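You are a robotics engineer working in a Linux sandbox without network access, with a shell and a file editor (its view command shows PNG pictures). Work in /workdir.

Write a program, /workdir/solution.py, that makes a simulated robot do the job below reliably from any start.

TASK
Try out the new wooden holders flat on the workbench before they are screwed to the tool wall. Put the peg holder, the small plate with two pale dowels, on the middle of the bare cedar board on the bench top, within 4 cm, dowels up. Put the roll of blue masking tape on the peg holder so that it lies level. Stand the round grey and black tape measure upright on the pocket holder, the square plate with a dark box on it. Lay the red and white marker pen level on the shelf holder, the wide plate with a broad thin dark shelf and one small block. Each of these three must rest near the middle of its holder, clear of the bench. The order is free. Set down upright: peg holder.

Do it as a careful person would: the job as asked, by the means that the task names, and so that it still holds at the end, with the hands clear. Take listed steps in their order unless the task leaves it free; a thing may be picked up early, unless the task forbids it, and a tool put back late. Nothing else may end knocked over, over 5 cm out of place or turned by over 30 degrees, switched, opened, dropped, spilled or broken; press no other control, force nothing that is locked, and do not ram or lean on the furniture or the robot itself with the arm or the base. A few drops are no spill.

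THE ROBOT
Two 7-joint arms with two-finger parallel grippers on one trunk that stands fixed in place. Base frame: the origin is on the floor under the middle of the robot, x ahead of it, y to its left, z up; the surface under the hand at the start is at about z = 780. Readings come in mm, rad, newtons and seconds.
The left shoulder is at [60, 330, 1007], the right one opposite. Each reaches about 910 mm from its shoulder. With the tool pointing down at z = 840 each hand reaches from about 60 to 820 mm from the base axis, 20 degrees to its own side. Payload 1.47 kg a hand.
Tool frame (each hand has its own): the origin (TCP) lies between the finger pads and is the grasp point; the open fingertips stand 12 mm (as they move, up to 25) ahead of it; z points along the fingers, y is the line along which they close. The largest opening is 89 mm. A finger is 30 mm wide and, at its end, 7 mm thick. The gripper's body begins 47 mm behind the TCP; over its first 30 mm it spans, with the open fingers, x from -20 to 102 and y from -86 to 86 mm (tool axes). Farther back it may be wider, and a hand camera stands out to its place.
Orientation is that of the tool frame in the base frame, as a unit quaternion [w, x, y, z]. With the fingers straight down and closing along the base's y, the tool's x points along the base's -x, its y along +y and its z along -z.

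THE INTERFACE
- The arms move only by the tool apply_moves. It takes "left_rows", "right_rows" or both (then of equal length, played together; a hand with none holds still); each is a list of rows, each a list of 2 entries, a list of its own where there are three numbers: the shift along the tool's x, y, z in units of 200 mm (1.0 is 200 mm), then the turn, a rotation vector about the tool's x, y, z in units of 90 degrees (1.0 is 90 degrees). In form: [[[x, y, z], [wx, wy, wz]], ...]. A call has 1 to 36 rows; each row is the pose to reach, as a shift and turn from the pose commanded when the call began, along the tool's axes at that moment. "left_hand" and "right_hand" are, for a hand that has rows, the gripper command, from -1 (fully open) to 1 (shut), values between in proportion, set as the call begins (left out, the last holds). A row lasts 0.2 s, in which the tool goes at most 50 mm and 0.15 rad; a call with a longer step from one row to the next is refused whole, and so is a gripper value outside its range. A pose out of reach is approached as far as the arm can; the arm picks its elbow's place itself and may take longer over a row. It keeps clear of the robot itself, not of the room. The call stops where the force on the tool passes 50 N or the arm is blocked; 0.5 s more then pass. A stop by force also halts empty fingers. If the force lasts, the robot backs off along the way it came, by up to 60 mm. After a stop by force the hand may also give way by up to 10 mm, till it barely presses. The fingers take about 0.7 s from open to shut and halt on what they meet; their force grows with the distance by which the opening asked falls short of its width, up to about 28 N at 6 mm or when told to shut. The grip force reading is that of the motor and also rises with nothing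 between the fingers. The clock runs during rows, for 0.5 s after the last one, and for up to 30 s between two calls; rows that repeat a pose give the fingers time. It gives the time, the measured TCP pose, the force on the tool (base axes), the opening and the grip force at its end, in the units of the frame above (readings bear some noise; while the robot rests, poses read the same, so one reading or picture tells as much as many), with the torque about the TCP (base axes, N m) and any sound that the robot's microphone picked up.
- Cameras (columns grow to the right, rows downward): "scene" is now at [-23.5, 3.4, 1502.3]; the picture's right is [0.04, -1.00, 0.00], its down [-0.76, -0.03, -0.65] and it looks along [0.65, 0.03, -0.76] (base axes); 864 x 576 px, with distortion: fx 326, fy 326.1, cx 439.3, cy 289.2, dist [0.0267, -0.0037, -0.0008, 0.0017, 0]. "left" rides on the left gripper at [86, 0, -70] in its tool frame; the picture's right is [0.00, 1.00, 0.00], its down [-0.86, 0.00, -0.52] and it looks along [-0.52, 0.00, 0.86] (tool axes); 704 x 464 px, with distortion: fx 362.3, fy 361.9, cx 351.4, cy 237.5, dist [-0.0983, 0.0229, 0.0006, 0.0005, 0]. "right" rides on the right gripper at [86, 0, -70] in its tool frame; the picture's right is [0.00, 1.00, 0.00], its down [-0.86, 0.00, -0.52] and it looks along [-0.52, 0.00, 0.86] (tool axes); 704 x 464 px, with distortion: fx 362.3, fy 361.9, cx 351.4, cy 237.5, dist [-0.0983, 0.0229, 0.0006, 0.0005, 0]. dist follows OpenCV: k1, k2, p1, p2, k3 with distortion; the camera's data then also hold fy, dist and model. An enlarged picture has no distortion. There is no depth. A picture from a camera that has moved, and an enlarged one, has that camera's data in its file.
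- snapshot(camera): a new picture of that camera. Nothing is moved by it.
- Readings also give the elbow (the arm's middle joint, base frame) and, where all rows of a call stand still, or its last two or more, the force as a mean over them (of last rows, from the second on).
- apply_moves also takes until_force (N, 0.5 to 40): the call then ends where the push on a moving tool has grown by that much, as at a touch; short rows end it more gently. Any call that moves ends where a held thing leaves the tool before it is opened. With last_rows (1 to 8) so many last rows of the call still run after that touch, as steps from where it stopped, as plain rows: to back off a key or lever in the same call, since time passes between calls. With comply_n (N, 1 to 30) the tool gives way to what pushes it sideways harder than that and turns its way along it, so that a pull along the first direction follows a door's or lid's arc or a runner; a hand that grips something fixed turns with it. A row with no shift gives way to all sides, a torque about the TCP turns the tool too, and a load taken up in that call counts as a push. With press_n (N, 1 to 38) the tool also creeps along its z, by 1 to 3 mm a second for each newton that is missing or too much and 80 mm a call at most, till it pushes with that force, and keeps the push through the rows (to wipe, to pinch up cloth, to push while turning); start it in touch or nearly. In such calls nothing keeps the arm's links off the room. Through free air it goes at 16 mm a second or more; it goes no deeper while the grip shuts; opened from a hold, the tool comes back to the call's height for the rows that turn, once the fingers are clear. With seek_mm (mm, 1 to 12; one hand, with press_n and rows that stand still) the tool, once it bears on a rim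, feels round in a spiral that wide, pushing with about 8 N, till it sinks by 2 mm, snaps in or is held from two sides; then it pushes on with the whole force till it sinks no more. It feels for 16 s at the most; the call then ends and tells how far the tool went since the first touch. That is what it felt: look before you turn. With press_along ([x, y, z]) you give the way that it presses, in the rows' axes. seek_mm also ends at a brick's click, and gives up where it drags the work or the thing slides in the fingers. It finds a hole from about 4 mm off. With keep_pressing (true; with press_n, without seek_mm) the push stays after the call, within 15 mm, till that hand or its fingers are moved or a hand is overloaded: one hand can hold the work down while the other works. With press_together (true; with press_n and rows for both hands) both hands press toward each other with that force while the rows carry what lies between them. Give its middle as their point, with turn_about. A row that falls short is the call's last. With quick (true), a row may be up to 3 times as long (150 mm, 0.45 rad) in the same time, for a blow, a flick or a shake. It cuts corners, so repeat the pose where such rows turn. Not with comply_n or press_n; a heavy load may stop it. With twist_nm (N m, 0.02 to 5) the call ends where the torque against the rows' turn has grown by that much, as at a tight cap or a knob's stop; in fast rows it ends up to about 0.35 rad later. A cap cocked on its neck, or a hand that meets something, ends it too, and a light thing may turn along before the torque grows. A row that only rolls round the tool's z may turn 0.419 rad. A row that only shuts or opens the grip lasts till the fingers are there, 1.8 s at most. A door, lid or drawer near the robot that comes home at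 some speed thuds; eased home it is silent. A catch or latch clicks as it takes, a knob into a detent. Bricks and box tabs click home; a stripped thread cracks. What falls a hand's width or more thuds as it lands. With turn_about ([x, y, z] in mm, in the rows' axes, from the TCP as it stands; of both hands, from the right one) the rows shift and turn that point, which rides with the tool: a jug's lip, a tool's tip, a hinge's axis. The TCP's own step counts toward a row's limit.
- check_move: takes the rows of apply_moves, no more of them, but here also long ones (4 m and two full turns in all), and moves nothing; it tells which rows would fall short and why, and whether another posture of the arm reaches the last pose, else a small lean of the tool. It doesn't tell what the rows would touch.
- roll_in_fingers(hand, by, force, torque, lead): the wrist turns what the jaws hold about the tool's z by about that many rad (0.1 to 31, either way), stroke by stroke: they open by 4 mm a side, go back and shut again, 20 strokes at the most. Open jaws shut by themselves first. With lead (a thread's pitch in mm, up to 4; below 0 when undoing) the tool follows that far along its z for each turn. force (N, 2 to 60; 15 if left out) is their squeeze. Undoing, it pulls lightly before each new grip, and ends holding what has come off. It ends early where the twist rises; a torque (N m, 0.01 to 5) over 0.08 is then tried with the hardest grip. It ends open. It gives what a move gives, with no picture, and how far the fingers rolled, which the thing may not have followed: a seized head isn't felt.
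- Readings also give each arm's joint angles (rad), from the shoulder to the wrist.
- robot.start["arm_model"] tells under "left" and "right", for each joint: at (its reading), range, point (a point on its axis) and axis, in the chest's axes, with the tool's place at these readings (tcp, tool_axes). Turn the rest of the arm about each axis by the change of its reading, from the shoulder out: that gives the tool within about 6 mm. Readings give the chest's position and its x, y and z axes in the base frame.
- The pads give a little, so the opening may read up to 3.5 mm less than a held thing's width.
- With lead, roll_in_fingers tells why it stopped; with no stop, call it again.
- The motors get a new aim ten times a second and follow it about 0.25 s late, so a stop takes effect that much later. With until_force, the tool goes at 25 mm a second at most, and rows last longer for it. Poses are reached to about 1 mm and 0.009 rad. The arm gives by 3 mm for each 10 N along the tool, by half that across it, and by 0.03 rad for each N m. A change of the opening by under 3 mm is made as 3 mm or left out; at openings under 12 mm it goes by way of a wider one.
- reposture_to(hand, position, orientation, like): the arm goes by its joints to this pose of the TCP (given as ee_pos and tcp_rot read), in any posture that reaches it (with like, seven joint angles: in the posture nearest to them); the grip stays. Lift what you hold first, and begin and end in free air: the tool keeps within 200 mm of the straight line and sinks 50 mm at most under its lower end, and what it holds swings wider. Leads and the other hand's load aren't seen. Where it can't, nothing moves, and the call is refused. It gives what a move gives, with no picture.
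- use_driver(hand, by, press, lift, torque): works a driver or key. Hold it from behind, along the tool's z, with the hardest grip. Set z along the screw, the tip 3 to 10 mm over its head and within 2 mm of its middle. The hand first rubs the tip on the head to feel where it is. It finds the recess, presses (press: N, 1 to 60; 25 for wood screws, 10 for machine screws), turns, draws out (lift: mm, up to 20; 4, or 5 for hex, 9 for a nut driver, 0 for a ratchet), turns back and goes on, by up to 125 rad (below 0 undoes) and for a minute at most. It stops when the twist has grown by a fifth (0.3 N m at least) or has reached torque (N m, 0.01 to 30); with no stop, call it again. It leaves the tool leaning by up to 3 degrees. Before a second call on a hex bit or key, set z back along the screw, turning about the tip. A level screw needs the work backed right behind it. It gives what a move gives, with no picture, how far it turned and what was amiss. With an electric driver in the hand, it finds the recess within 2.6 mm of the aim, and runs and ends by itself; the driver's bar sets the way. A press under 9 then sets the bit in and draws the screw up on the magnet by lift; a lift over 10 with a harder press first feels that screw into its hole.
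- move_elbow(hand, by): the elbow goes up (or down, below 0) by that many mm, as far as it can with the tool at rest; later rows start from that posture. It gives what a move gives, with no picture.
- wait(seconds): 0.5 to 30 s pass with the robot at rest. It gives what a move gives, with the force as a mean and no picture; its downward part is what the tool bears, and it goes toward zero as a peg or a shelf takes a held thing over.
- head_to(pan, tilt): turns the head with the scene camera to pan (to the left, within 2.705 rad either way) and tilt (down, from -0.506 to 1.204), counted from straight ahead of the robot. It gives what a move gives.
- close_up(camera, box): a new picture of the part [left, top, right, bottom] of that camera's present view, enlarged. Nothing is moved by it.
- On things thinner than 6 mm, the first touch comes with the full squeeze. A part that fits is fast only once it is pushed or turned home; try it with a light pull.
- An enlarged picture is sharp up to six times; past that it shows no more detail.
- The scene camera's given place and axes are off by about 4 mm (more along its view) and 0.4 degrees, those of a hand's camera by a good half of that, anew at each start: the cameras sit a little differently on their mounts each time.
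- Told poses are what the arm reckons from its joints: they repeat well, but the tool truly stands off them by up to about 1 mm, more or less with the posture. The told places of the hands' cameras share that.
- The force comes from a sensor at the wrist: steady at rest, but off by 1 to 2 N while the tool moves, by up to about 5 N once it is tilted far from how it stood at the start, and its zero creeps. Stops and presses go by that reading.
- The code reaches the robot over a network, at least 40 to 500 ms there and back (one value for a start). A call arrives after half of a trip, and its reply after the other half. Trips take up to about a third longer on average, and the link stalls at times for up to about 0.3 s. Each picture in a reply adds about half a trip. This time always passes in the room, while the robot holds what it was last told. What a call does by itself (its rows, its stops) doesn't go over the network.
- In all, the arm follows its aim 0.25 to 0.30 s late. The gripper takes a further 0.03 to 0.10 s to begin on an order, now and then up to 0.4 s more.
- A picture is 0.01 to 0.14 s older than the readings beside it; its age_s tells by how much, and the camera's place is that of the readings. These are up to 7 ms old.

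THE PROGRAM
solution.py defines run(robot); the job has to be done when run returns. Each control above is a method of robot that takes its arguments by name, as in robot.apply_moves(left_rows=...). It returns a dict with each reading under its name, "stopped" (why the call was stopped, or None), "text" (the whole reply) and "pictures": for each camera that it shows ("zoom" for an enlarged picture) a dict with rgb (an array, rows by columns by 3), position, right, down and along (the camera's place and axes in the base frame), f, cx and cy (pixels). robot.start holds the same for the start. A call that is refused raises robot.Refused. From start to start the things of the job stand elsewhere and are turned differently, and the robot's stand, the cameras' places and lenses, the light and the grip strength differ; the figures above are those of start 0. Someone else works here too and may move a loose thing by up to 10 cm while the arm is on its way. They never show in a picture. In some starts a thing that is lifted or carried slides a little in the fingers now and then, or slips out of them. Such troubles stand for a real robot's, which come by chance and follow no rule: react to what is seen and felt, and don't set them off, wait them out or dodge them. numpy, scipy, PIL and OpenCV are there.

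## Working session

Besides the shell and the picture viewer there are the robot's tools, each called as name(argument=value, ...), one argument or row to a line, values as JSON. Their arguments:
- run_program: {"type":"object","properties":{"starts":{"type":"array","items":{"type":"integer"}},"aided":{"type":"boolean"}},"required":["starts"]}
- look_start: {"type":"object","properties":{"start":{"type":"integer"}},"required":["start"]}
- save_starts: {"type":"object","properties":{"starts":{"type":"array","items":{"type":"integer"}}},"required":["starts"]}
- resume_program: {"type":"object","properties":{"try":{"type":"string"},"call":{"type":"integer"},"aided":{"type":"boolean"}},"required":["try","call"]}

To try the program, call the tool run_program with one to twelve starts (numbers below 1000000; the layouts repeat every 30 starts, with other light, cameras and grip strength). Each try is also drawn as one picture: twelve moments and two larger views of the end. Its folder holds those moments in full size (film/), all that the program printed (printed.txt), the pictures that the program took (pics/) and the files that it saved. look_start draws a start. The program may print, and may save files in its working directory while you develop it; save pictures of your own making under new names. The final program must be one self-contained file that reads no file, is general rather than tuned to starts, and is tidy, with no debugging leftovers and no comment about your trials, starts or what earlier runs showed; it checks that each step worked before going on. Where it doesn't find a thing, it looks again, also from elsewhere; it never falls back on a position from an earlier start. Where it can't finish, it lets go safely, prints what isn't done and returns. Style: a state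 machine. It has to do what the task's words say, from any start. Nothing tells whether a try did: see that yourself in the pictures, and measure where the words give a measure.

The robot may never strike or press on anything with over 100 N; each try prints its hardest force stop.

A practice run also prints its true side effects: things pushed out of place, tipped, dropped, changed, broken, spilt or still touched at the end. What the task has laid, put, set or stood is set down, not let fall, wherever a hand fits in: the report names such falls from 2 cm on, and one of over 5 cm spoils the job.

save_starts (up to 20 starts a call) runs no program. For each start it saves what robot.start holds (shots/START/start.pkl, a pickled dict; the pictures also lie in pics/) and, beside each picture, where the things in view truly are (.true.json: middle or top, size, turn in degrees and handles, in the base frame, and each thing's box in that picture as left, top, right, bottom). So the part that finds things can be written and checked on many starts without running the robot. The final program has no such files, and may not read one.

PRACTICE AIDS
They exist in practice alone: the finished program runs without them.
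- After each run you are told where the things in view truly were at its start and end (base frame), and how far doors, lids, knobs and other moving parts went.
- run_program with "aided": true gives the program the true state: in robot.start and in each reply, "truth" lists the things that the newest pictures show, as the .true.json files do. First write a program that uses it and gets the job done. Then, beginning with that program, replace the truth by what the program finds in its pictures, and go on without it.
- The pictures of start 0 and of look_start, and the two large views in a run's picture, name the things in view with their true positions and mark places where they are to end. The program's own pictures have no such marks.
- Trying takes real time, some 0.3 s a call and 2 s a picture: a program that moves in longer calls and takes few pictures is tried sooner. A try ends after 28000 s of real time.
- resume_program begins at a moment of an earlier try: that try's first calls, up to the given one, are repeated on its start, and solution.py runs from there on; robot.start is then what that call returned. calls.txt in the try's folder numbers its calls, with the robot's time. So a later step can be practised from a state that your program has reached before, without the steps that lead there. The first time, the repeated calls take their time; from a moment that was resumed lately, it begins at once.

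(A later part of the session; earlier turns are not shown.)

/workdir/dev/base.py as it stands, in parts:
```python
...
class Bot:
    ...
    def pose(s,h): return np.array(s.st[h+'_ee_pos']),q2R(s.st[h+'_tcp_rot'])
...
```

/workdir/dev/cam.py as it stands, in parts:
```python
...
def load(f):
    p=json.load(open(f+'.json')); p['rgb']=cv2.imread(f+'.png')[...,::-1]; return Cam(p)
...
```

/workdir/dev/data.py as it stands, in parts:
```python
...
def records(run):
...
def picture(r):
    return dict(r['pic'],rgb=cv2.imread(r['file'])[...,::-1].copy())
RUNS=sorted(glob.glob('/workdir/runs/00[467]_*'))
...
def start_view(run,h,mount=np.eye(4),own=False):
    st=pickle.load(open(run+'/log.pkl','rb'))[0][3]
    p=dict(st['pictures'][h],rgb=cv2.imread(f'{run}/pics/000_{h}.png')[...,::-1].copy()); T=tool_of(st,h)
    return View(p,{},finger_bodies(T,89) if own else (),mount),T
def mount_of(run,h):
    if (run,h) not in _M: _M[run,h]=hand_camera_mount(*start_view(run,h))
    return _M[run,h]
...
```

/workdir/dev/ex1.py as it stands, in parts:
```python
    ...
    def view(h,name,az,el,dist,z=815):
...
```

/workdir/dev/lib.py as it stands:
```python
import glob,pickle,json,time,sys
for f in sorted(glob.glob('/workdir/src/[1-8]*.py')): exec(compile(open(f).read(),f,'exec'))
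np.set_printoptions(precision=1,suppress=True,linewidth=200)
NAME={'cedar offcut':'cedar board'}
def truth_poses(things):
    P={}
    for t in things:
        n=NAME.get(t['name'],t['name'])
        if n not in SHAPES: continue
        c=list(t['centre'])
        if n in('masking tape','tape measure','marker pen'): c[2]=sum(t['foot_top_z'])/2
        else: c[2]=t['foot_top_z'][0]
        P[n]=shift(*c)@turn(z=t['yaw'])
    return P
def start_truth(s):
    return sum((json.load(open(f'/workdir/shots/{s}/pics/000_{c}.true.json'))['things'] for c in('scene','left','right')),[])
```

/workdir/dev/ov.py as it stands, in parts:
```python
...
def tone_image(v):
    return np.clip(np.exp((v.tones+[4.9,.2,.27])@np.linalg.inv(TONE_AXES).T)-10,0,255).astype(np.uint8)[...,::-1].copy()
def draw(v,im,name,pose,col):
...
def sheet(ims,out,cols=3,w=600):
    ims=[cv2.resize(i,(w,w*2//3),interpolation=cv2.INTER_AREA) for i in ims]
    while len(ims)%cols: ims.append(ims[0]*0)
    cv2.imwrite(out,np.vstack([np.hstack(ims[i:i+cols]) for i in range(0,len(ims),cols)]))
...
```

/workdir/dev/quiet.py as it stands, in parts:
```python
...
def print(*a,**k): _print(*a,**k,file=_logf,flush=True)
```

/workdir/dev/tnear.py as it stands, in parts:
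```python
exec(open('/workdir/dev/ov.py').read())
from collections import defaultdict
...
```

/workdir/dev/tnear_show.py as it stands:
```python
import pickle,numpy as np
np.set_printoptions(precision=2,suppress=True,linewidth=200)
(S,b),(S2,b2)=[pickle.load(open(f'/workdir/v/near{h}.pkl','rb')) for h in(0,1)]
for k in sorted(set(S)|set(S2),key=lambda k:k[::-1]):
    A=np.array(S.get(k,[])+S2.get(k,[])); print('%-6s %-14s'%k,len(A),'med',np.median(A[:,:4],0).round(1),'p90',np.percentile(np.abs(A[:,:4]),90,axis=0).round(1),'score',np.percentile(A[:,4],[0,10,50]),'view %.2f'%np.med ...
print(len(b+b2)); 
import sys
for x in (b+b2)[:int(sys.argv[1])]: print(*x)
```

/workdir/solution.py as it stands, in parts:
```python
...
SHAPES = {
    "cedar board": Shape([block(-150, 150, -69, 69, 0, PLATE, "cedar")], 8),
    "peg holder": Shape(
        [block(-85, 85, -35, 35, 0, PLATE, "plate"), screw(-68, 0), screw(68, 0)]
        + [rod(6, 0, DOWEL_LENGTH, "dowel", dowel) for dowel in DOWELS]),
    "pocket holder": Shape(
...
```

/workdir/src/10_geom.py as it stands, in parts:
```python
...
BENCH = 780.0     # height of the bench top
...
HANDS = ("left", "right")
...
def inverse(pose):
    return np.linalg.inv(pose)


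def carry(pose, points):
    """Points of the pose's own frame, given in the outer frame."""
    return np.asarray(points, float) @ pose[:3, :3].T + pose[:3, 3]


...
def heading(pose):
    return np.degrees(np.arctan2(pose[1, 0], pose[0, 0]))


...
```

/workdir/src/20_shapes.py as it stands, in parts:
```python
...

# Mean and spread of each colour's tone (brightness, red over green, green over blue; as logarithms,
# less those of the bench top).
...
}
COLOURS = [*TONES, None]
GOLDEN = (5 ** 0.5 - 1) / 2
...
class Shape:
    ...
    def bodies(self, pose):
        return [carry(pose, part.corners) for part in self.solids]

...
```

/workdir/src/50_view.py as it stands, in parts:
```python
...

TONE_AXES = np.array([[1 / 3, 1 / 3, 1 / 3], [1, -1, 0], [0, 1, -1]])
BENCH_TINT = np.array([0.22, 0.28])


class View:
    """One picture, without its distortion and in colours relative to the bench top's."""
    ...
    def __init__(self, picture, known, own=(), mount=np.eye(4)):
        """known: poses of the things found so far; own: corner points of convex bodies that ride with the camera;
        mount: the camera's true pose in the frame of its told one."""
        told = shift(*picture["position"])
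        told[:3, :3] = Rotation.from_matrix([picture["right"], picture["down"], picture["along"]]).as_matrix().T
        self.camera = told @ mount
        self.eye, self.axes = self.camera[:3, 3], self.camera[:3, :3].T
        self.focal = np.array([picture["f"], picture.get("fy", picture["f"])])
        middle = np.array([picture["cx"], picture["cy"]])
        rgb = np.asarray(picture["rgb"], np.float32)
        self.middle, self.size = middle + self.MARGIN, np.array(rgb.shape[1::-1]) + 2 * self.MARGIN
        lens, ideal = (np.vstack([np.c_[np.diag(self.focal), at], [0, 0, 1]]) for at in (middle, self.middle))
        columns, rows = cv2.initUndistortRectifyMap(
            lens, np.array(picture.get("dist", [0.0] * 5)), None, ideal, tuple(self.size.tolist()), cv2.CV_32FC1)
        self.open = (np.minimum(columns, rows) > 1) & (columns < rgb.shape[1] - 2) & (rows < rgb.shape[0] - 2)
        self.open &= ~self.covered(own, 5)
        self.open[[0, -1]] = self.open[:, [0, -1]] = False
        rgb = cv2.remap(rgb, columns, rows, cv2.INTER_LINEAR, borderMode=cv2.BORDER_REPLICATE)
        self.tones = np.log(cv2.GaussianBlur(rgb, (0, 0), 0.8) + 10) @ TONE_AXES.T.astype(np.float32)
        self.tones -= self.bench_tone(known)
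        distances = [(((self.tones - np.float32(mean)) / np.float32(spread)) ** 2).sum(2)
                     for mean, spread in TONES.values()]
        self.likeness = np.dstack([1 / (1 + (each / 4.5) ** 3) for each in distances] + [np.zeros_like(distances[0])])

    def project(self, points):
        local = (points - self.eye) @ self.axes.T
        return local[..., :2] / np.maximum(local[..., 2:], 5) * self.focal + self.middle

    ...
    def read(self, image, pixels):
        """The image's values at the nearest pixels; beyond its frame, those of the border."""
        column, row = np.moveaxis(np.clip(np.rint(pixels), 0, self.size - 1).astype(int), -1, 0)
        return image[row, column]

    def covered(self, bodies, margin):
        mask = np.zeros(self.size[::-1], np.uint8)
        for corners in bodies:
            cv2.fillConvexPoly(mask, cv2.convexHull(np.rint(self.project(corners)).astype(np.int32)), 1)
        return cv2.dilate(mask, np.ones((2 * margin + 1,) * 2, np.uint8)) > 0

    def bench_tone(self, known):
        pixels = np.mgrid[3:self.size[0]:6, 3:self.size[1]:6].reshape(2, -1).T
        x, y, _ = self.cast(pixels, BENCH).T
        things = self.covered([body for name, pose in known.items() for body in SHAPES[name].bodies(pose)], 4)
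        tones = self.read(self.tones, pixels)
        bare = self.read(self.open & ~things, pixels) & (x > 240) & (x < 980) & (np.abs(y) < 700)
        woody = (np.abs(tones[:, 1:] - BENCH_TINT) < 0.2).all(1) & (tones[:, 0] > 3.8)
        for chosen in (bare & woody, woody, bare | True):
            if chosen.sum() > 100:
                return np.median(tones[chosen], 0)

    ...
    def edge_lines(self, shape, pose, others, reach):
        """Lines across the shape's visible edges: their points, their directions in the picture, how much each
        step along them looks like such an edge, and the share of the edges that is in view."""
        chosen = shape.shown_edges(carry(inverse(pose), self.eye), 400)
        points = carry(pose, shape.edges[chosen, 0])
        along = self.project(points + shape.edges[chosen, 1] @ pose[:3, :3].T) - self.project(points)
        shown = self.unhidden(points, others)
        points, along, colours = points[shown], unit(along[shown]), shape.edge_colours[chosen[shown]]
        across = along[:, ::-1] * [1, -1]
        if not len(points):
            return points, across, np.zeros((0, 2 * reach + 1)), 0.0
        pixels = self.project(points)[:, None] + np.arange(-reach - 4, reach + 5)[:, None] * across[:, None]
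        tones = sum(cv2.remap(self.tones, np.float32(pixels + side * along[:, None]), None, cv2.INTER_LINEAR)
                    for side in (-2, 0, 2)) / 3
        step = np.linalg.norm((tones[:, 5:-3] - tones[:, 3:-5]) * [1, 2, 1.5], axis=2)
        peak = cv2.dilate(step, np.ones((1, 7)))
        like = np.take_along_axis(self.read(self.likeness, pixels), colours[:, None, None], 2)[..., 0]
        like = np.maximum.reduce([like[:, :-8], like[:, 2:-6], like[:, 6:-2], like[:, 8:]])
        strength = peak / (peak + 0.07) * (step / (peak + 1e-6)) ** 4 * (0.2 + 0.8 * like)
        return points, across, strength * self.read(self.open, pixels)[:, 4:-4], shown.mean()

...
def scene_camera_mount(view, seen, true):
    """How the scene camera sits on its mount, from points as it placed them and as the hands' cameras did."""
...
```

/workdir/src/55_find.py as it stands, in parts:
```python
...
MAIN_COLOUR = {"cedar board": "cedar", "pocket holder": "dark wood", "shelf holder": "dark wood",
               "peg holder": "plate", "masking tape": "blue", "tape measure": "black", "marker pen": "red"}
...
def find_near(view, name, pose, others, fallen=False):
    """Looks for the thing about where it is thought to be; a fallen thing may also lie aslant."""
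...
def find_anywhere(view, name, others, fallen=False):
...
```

View /workdir/v/a.png

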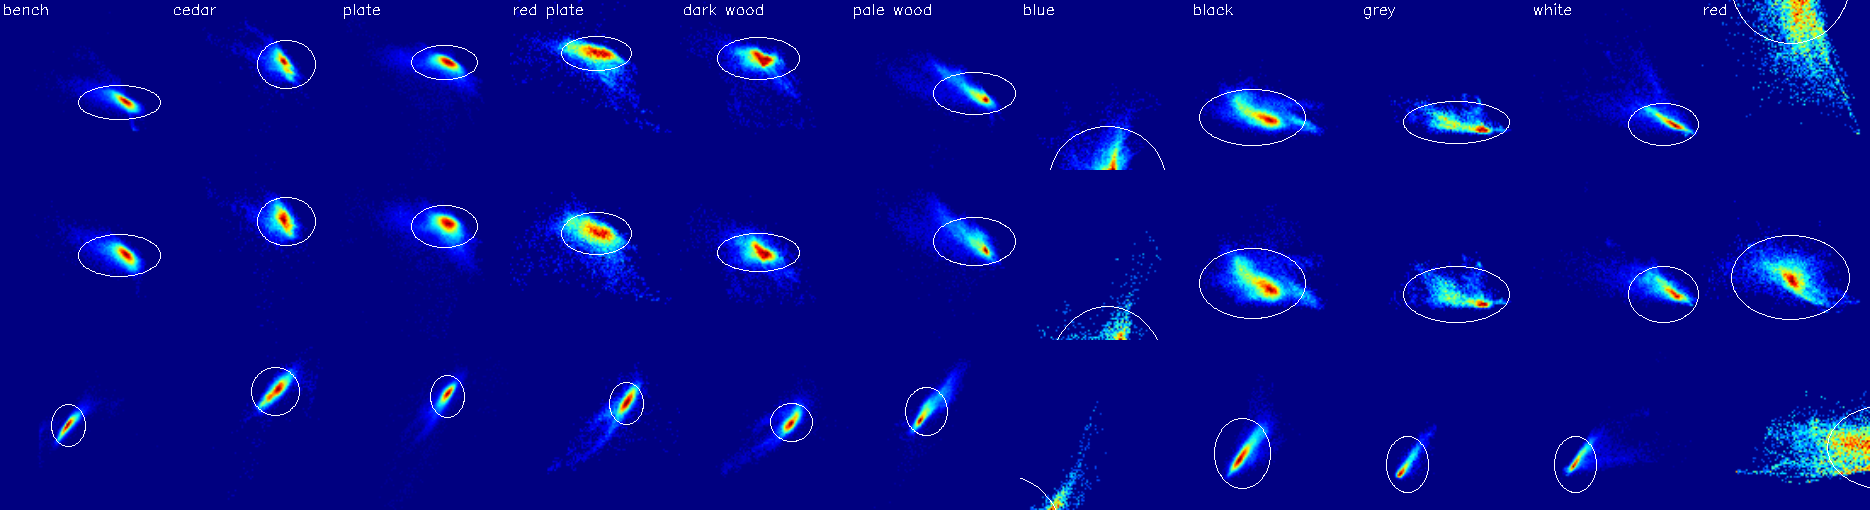

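```bash
cd /workdir; cat > dev/colstat4.py <<'E'
exec(open('/workdir/dev/lib.py').read())
np.set_printoptions(precision=2)
D=[d for h in(0,1) for d in pickle.load(open(f'/workdir/v/col{h}.pkl','rb')) if d[2]]
MIX=np.array([[1,0,0],[.17,.6,.8],[.02,.8,-.6]])
NEW={
    "bench": ((-0.1, 0.0, 0.0), (0.35, 0.06, 0.028)),
    "cedar": ((-0.2, 0.26, 0.06), (0.25, 0.1, 0.035)),
    "plate": ((-0.35, 0.21, 0.07), (0.3, 0.085, 0.03)),
    "red plate": ((-0.68, 0.12, 0.135), (0.36, 0.105, 0.04)),
    "dark wood": ((-0.88, 0.02, 0.175), (0.38, 0.085, 0.04)),
    "pale wood": ((-0.1, 0.1, 0.0), (0.38, 0.075, 0.032)),
    "blue": ((-0.65, -0.98, 0.05), (0.5, 0.25, 0.11)),
    "black": ((-1.1, -0.33, 0.01), (0.45, 0.1, 0.045)),
    "grey": ((-0.5, -0.34, 0.025), (0.45, 0.08, 0.04)),
    "white": ((0.12, -0.2, 0.04), (0.33, 0.08, 0.045)),
    "red": ((-0.6, 0.19, 0.62), (0.5, 0.17, 0.17)),
}
OLD=eval(open('/workdir/v/src_ctx2/20_shapes.py').read().split('TONES = ')[1].split('COLOURS')[0])
def like(X,m,s): return 1/(1+((((X-m)/s)**2).sum(1)/4.5)**3)
for T,M in((OLD,np.eye(3)),(NEW,MIX)):
  print(' '*10,*['%5s'%k[:5] for k in T])
  for c,nm in enumerate(T):
    L=[d[4][d[3]==c]@M.T for d in D if (d[3]==c).sum()>15]; X=np.vstack(L)
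    per=[like(x,*T[nm]).mean() for x in L]
    print('%-10s'%nm,*['%5.2f'%like(X,*T[k]).mean() for k in T],' worst',np.percentile(per,[0,2,10]),'' if M[1,0]==0 else np.percentile(X,[5,50,95],axis=0).T.round(2).tolist())
E
python3 dev/colstat4.py | sed 's/00000[0-9]*//g; s/9999[0-9]*//g'
```

```text
           bench cedar plate red p dark  pale   blue black  grey white   red
bench       0.92  0.03  0.01  0.01  0.01  0.76  0.01  0.09  0.05  0.07  0.01  worst [0.36 0.66 0.84] 
cedar       0.01  0.91  0.83  0.28  0.04  0.14  0.00  0.00  0.00  0.00  0.02  worst [0.72 0.76 0.83] 
plate       0.02  0.84  0.87  0.53  0.09  0.12  0.00  0.01  0.00  0.00  0.03  worst [0.22 0.5  0.63] 
red plate   0.01  0.25  0.48  0.77  0.40  0.04  0.00  0.01  0.01  0.01  0.07  worst [0.18 0.32 0.57] 
dark wood   0.01  0.04  0.10  0.49  0.89  0.03  0.00  0.02  0.01  0.00  0.11  worst [0.26 0.34 0.7 ] 
pale wood   0.62  0.21  0.13  0.03  0.02  0.79  0.00  0.03  0.01  0.02  0.01  worst [0.17 0.23 0.44] 
blue        0.00  0.00  0.00  0.00  0.00  0.00  0.97  0.00  0.01  0.00  0.00  worst [0.81 0.91 0.94] 
black       0.04  0.00  0.00  0.00  0.00  0.02  0.04  0.89  0.69  0.11  0.01  worst [0.4  0.62 0.83] 
grey        0.04  0.00  0.00  0.00  0.00  0.01  0.07  0.57  0.90  0.55  0.01  worst [0.31 0.71 0.81] 
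white       0.09  0.00  0.00  0.00  0.00  0.02  0.02  0.17  0.60  0.82  0.01  worst [0.27 0.4  0.65] 
red         0.01  0.00  0.00  0.01  0.03  0.01  0.00  0.00  0.00  0.00  0.83  worst [0.4  0.51 0.65] 
           bench cedar plate red p dark  pale   blue black  grey white   red
bench       0.95  0.09  0.06  0.03  0.01  0.80  0.02  0.03  0.02  0.24  0.02  worst [0.31 0.78 0.91] [[-0.42, -0.0, 0.18], [-0.07, 0.0, 0.05], [-0.01, 0.0, 0.02]]
cedar       0.02  0.95  0.88  0.21  0.02  0.24  0.01  0.00  0.00  0.00  0.05  worst [0.78 0.82 0.88] [[-0.5, -0.2, -0.04], [0.16, 0.27, 0.35], [0.03, 0.05, 0.09]]
plate       0.02  0.87  0.92  0.46  0.04  0.18  0.01  0.00  0.00  0.01  0.06  worst [0.29 0.51 0.75] [[-0.78, -0.31, -0.09], [0.09, 0.22, 0.27], [0.04, 0.07, 0.1]]
red plate   0.01  0.12  0.25  0.90  0.49  0.02  0.01  0.01  0.01  0.02  0.13  worst [0.49 0.63 0.81] [[-1.2, -0.69, -0.3], [-0.02, 0.15, 0.22], [0.08, 0.13, 0.17]]
dark wood   0.01  0.01  0.03  0.79  0.93  0.01  0.02  0.01  0.01  0.01  0.15  worst [0.45 0.69 0.82] [[-1.17, -0.77, -0.48], [-0.08, 0.03, 0.09], [0.12, 0.18, 0.2]]
pale wood   0.63  0.20  0.13  0.04  0.01  0.89  0.01  0.01  0.01  0.05  0.02  worst [0.44 0.58 0.7 ] [[-0.69, 0.04, 0.27], [-0.0, 0.08, 0.2], [-0.04, -0.01, 0.03]]
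blue        0.00  0.00  0.00  0.00  0.00  0.00  0.98  0.00  0.00  0.00  0.00  worst [0.91 0.94 0.96] [[-0.86, -0.59, -0.37], [-1.12, -0.99, -0.73], [-0.02, 0.05, 0.12]]
black       0.01  0.00  0.00  0.01  0.00  0.01  0.20  0.91  0.81  0.11  0.01  worst [0.49 0.81 0.83] [[-1.41, -0.9, -0.29], [-0.43, -0.34, -0.2], [-0.01, 0.02, 0.05]]
grey        0.02  0.00  0.00  0.01  0.00  0.01  0.21  0.62  0.91  0.42  0.01  worst [0.62 0.66 0.85] [[-0.97, -0.36, 0.06], [-0.43, -0.34, -0.21], [0.01, 0.04, 0.06]]
white       0.08  0.01  0.01  0.02  0.01  0.03  0.04  0.10  0.27  0.90  0.02  worst [0.54 0.68 0.81] [[-0.39, 0.24, 0.53], [-0.25, -0.19, -0.1], [0.01, 0.04, 0.13]]
red         0.00  0.00  0.00  0.02  0.03  0.00  0.00  0.00  0.00  0.01  0.87  worst [0.5  0.56 0.72] [[-1.18, -0.57, -0.09], [-0.04, 0.2, 0.3], [0.24, 0.61, 0.78]]
```

```bash
cd /workdir; python3 - <<'E'
p='src/20_shapes.py'; s=open(p).read()
i=s.index('# Mean and spread'); j=s.index('COLOURS =')
s=s[:i]+'''# Mean and spread of each colour's tone: brightness, warmth and redness, relative to the bench top.
TONES = {
    "bench": ((-0.1, 0.0, 0.0), (0.35, 0.06, 0.028)),
    "cedar": ((-0.2, 0.26, 0.06), (0.25, 0.085, 0.035)),
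    "plate": ((-0.35, 0.21, 0.07), (0.3, 0.08, 0.03)),
    "red plate": ((-0.68, 0.13, 0.133), (0.36, 0.095, 0.038)),
    "dark wood": ((-0.87, 0.02, 0.177), (0.36, 0.08, 0.037)),
    "pale wood": ((-0.1, 0.1, 0.0), (0.38, 0.075, 0.032)),
    "blue": ((-0.65, -0.98, 0.05), (0.5, 0.19, 0.11)),
    "black": ((-1.1, -0.33, 0.01), (0.45, 0.1, 0.045)),
    "grey": ((-0.5, -0.34, 0.025), (0.45, 0.08, 0.04)),
    "white": ((0.15, -0.21, 0.04), (0.33, 0.07, 0.045)),
    "red": ((-0.6, 0.19, 0.62), (0.5, 0.17, 0.15)),
}
'''+s[j:]
open(p,'w').write(s)
p='src/50_view.py'; s=open(p).read()
s=s.replace('''TONE_AXES = np.array([[1 / 3, 1 / 3, 1 / 3], [1, -1, 0], [0, 1, -1]])
BENCH_TINT = np.array([0.22, 0.28])
''','''# Brightness, warmth and redness from the logarithms of red, green and blue.
TONE_AXES = np.array([[1 / 3, 1 / 3, 1 / 3], [0.657, 0.257, -0.743], [0.807, -1.393, 0.607]], np.float32)
BENCH_TINT = np.array([0.22, 0.28])     # roughly: red over green and green over blue, as logarithms
''')
s=s.replace('''        self.tones = np.log(cv2.GaussianBlur(rgb, (0, 0), 0.8) + 10) @ TONE_AXES.T.astype(np.float32)
        self.tones -= self.bench_tone(known)
''','''        logs = np.log(cv2.GaussianBlur(rgb, (0, 0), 0.8) + 10)
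        self.tones = logs @ TONE_AXES.T - self.bench_tone(logs, known)
''')
s=s.replace("def bench_tone(self, known):","def bench_tone(self, logs, known):")
s=s.replace('''        tones = self.read(self.tones, pixels)
''','''        logs = self.read(logs, pixels)
''')
s=s.replace("woody = (np.abs(tones[:, 1:] - BENCH_TINT) < 0.2).all(1) & (tones[:, 0] > 3.8)","woody = (np.abs(np.diff(logs) + BENCH_TINT) < 0.2).all(1) & (logs.mean(1) > 3.8)")
s=s.replace("return np.median(tones[chosen], 0)","return np.median(logs[chosen] @ TONE_AXES.T, 0)")
s=s.replace("* [1, 2, 1.5], axis=2)","* [0.9, 1.7, 2.2], axis=2)")
open(p,'w').write(s)
p='dev/ov.py'; s=open(p).read()
s=s.replace("np.exp((v.tones+[4.9,.2,.27])@np.linalg.inv(TONE_AXES).T)","np.exp(v.tones@np.linalg.inv(TONE_AXES).T+[5.12,4.92,4.65])")
open(p,'w').write(s)
E
export OMP_NUM_THREADS=1; time (python3 dev/tnear.py 0 & python3 dev/tnear.py 1; wait); python3 dev/tnear_show.py 0
```

```text
low    cedar board    18 med [ 0.3 -0.6 -0.   0.2] p90 [1.9 2.  0.  0.7] score [0.37 0.45 0.5 ] view 0.82 false [0.09 0.44]
over   cedar board    18 med [ 0.5 -0.5 -0.   0.2] p90 [2.  1.9 0.  0.5] score [0.44 0.45 0.54] view 0.79 false [0.16 0.4 ]
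back   marker pen     24 med [-0.4 -1.  -0.  -0.1] p90 [1.6 2.9 0.6 0.8] score [0.39 0.47 0.65] view 1.00 false [0.01 0.27]
entry  marker pen     30 med [-0.4  0.1 -0.  -0.3] p90 [2.8 2.9 0.6 0.9] score [0.66 0.69 0.72] view 1.00 false [0.01 0.32]
held   marker pen     64 med [-0.1 -0.2 -0.   0.6] p90 [2.4 2.5 1.8 3. ] score [0.24 0.32 0.5 ] view 0.58 false [0. 0.]
hover  marker pen     30 med [-0.1  0.2 -0.  -0.2] p90 [1.9 2.7 0.7 0.9] score [0.62 0.65 0.68] view 1.00 false [0.01 0.17]
near   marker pen     30 med [ 0.1  0.3  0.  -0.1] p90 [1.7 2.8 1.  0.7] score [0.54 0.55 0.59] view 1.00 false [0.   0.28]
pick   marker pen     21 med [-0.1 -0.   0.  -0.1] p90 [1.9 3.  0.6 0.6] score [0.4  0.44 0.53] view 0.93 false [0.01 0.19]
back   masking tape   18 med [-0.1 -0.2  0.1 -0.1] p90 [2.  1.9 0.7 0.4] score [0.78 0.83 0.88] view 0.96 false [0.02 0.1 ]
entry  masking tape   21 med [ 0.2  0.1 -0.  -0.1] p90 [1.9 2.  0.6 0.4] score [0.84 0.86 0.89] view 1.00 false [0.02 0.09]
held   masking tape   55 med [-0.5  0.1  0.4  0.2] p90 [2.  1.8 1.  0.8] score [0.31 0.76 0.82] view 0.75 false [0. 0.]
hover  masking tape   21 med [ 0.1  0.2 -0.  -0. ] p90 [1.9 1.9 0.6 0.4] score [0.81 0.85 0.88] view 1.00 false [0.02 0.14]
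near   masking tape   21 med [-0.2  0.3 -0.   0.1] p90 [1.7 1.8 0.5 0.4] score [0.68 0.82 0.88] view 0.90 false [0.02 0.08]
pick   masking tape   13 med [-0.4 -0.1  0.1 -0.1] p90 [1.6 0.9 0.5 0.4] score [0.52 0.67 0.8 ] view 0.84 false [0.05 0.21]
back   peg holder     18 med [ 0.4 -0.4  0.  -0.1] p90 [1.7 2.6 0.  0.6] score [0.59 0.59 0.61] view 1.00 false [0.15 0.27]
entry  peg holder     18 med [ 0.2 -0.3  0.  -0. ] p90 [2.4 1.7 0.  0.6] score [0.52 0.6  0.62] view 1.00 false [0.11 0.27]
held   peg holder     54 med [-0.5  0.   0.2  0.8] p90 [2.8 1.6 0.8 1.4] score [0.37 0.48 0.52] view 0.84 false [0. 0.]
hover  peg holder     18 med [ 0.1 -0.2 -0.  -0. ] p90 [2.2 1.6 0.  0.6] score [0.56 0.59 0.61] view 1.00 false [0.07 0.28]
low    peg holder     18 med [-0.2 -0.7 -0.5  0.1] p90 [29.8  6.9  9.7  1.1] score [0.11 0.17 0.31] view 0.57 false [0.06 0.17]
near   peg holder     18 med [-0.1 -0.1 -0.   0.1] p90 [1.8 1.5 0.  0.6] score [0.49 0.5  0.56] view 1.00 false [0.07 0.28]
over   peg holder     18 med [-0.   0.1 -0.2 -0. ] p90 [2.2 1.8 0.7 0.6] score [0.45 0.48 0.63] view 0.63 false [0.14 0.27]
pick   peg holder     12 med [-0.2  0.   0.   0. ] p90 [1.  1.2 0.  0.5] score [0.33 0.41 0.48] view 0.94 false [0.14 0.31]
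low    pocket holder  18 med [ 0.6 -0.2 -0.   0.1] p90 [2.5 2.1 0.  0.5] score [0.27 0.53 0.58] view 0.81 false [0.03 0.28]
over   pocket holder  18 med [ 0.7 -0.6 -0.   0. ] p90 [2.5 2.3 0.  0.5] score [0.35 0.57 0.6 ] view 0.82 false [0.02 0.27]
low    shelf holder   17 med [-0.9 -0.7  0.1 -0. ] p90 [2.3 2.7 0.3 0.7] score [0.23 0.3  0.43] view 0.49 false [0.06 0.18]
over   shelf holder   17 med [-0.6 -0.3  0.  -0.1] p90 [3.  2.7 0.4 0.6] score [0.39 0.48 0.57] view 0.60 false [0.06 0.29]
back   tape measure   18 med [ 0.4 -0.7  0.  -0. ] p90 [2.7 1.9 0.  1. ] score [0.22 0.48 0.61] view 1.00 false [0.02 0.2 ]
entry  tape measure   20 med [-0.2 -1.   0.   0.2] p90 [3.6 3.1 0.  0.7] score [0.56 0.59 0.63] view 1.00 false [0.06 0.34]
held   tape measure   54 med [-0.4 -0.5  0.1  0.9] p90 [3.  2.3 6.6 2.3] score [0.39 0.47 0.56] view 0.42 false [0. 0.]
hover  tape measure   20 med [-0.4 -1.2  0.   0.2] p90 [3.6 2.9 0.  0.8] score [0.56 0.58 0.62] view 1.00 false [0.01 0.34]
near   tape measure   20 med [-0.3 -0.7 -0.   0.3] p90 [3.6 2.8 0.  2. ] score [0.48 0.49 0.55] view 1.00 false [0.09 0.22]
pick   tape measure   14 med [-1.6 -0.6  0.   2.4] p90 [3.4 2.1 0.  3.4] score [0.47 0.47 0.49] view 0.88 false [0.23 0.37]
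83
real	1m55.335s
user	3m38.345s
sys	0m1.555s
```

```bash
cd /workdir; cat >> src/55_find.py <<'E'


def find_clutter(view, poses):
    """Points in whatever else stands on the bench: columns that show no bare bench over their whole height.
    Grey and black things are tools that lie flat."""
    things = view.covered([body for name, pose in poses.items() for body in SHAPES[name].bodies(pose)], 6)
    bare, pale, grey, black = (view.likeness[..., COLOURS.index(colour)] > 0.2
                               for colour in ("bench", "pale wood", "grey", "black"))
    other = cv2.morphologyEx(np.uint8(view.open & ~(things | bare | pale)), cv2.MORPH_OPEN, np.ones((5, 5))) > 0
    front = min(pose[0, 3] for pose in poses.values())
    points = np.mgrid[front + 60:1000:8, -700:700:8, BENCH + 5:BENCH + 96:10].reshape(3, -1, 10).transpose(1, 2, 0)
    pixels = view.project(points)
    filled = view.read(other, pixels) & ((points[..., 2] < BENCH + 36) | ~view.read(grey | black, pixels))
    return points[np.logical_and.accumulate(filled, axis=1)]
E
cat > dev/tsurvey.py <<'E'
exec(open('/workdir/dev/ov.py').read())
np.set_printoptions(precision=2)
SYM={'cedar board':180,'tape measure':180,'masking tape':1}
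def err(n,T,p):
    d=inverse(T)@p; y=heading(d); s=SYM.get(n,360); return np.linalg.norm(d[:2,3]),d[2,3],abs((y+s/2)%s-s/2)
ims=[]
for run in RUNS[1:][int(sys.argv[1])::2]:
    Z=[r for r in records(run) if r['cam']=='zoom']; r=Z[0]
    t=time.time(); v=View(picture(r),{}); found={}; out=''
    for n in MAIN_COLOUR: found[n]=find_anywhere(v,n,found).pose
    seen,true=[],[]
    for h in HANDS:
        hv,T=start_view(run,h,mount_of(run,h),True)
        for n in found:
            g=find_near(hv,n,found[n],{k:p for k,p in found.items() if k!=n})
            if g.score>.45 and g.in_view>.6: seen.append(carry(found[n],SHAPES[n].centre)); true.append(carry(g.pose,SHAPES[n].centre))
    M=scene_camera_mount(v,np.array(seen),np.array(true)); v=View(picture(r),found,mount=M)
    for n in found:
        e0=err(n,r['poses'][n],found[n])
        g=find_near(v,n,found[n],{k:p for k,p in found.items() if k!=n}); found[n]=g.pose; e=err(n,r['poses'][n],g.pose)
        out+=' %s %.0f>%.0f/%.0f s%.2f%s'%(n[:3],e0[0],e[0],e[2],g.score,' !!!' if e[0]>6 or e[2]>5 or abs(e[1])>4 else '')
    print(run[-11:],len(seen),out,'%.0fs'%(time.time()-t),flush=True)
    C=find_clutter(v,found); im=tone_image(v)
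    for p in C[np.argsort(C[:,2])]:
        u=v.project(np.array([p[0],p[1],BENCH])); h=(p[2]-BENCH)/95; cv2.circle(im,(int(u[0]),int(u[1])),2,(int(255*(1-h)),255 if h<.2 else 0,int(255*h)),-1)
    ims.append(im)
sheet(ims,'/workdir/v/s%s.png'%sys.argv[1],3,640)
E
export OMP_NUM_THREADS=1; time (python3 dev/tsurvey.py 0 & python3 dev/tsurvey.py 1; wait)
```

```text
/006_start1 9  ced 4>1/1 s0.75 poc 5>0/1 s0.71 she 1>1/0 s0.67 peg 2>1/0 s0.70 mas 3>1/0 s0.86 tap 3>1/1 s0.62 mar 4>1/0 s0.81 20s
/006_start2 10  ced 3>1/1 s0.73 poc 2>1/0 s0.65 she 7>2/0 s0.65 peg 6>2/0 s0.67 mas 5>1/0 s0.86 tap 3>0/2 s0.61 mar 4>3/0 s0.72 21s
/006_start3 8  ced 4>1/0 s0.74 poc 1>1/0 s0.61 she 6>2/0 s0.64 peg 5>1/1 s0.67 mas 3>1/0 s0.85 tap 2>1/1 s0.67 mar 7>3/0 s0.71 20s
/006_start4 11  ced 11>2/1 s0.67 poc 8>1/0 s0.64 she 10>2/0 s0.68 peg 8>1/0 s0.68 mas 9>1/0 s0.85 tap 9>1/1 s0.70 mar 13>1/0 s0.83 20s
/006_start5 11  ced 7>4/0 s0.75 poc 5>4/0 s0.62 she 10>5/0 s0.65 peg 8>3/1 s0.67 mas 7>4/0 s0.87 tap 5>3/0 s0.77 mar 9>4/1 s0.81 20s
/006_start6 9  ced 4>1/1 s0.76 poc 6>2/0 s0.58 she 3>1/0 s0.65 peg 3>1/0 s0.68 mas 4>1/0 s0.86 tap 4>1/2 s0.67 mar 2>1/0 s0.73 20s
007_start10 11  ced 11>1/1 s0.76 poc 10>2/0 s0.72 she 12>3/0 s0.67 peg 6>1/0 s0.72 mas 8>1/0 s0.86 tap 8>2/1 s0.61 mar 16>2/0 s0.71 20s
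007_start11 8  ced 4>1/0 s0.73 poc 7>2/0 s0.60 she 3>1/0 s0.61 peg 0>1/0 s0.70 mas 2>1/0 s0.86 tap 4>1/0 s0.66 mar 3>1/0 s0.80 19s
007_start12 12  ced 7>1/0 s0.69 poc 5>1/1 s0.60 she 8>1/0 s0.60 peg 6>1/0 s0.67 mas 6>1/0 s0.86 tap 5>0/0 s0.67 mar 8>2/0 s0.66 19s
007_start13 11  ced 6>0/1 s0.74 poc 6>1/0 s0.57 she 8>1/0 s0.66 peg 6>0/0 s0.75 mas 6>0/0 s0.85 tap 6>1/0 s0.68 mar 8>1/1 s0.65 22s
007_start14 5  ced 4>1/1 s0.71 poc 5>1/1 s0.65 she 3>1/0 s0.65 peg 3>0/0 s0.66 mas 4>0/0 s0.86 tap 5>1/4 s0.60 mar 4>2/0 s0.68 21s
007_start15 11  ced 10>3/0 s0.74 poc 9>1/0 s0.59 she 9>5/0 s0.69 peg 8>3/0 s0.66 mas 8>3/0 s0.86 tap 9>2/1 s0.68 mar 12>5/0 s0.73 20s
007_start16 6  ced 1>2/0 s0.73 poc 4>1/0 s0.58 she 2>1/0 s0.66 peg 0>0/0 s0.67 mas 1>1/0 s0.86 tap 1>2/0 s0.64 mar 1>2/0 s0.83 21s
007_start17 12  ced 2>1/1 s0.75 poc 2>0/0 s0.57 she 6>3/0 s0.59 peg 3>3/0 s0.68 mas 1>1/0 s0.87 tap 1>1/1 s0.67 mar 4>3/1 s0.77 21s
/007_start4 11  ced 11>2/1 s0.67 poc 8>0/0 s0.66 she 10>2/0 s0.68 peg 8>1/0 s0.68 mas 9>1/0 s0.85 tap 9>1/1 s0.69 mar 13>1/0 s0.83 21s
/007_start7 9  ced 3>2/1 s0.73 poc 2>2/1 s0.54 she 5>3/0 s0.64 peg 3>2/0 s0.64 mas 3>2/0 s0.85 tap 3>2/2 s0.65 mar 3>3/0 s0.82 21s
/007_start8 11  ced 5>1/1 s0.73 poc 6>2/1 s0.63 she 2>1/0 s0.66 peg 1>0/0 s0.76 mas 2>0/0 s0.85 tap 5>2/3 s0.65 mar 5>1/0 s0.65 20s
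/007_start9 11  ced 5>1/0 s0.72 poc 3>2/0 s0.59 she 9>2/0 s0.65 peg 7>1/0 s0.67 mas 5>1/0 s0.88 tap 3>2/1 s0.72 mar 10>2/0 s0.83 20s
real	3m6.007s
user	6m3.159s
sys	0m0.880s
```

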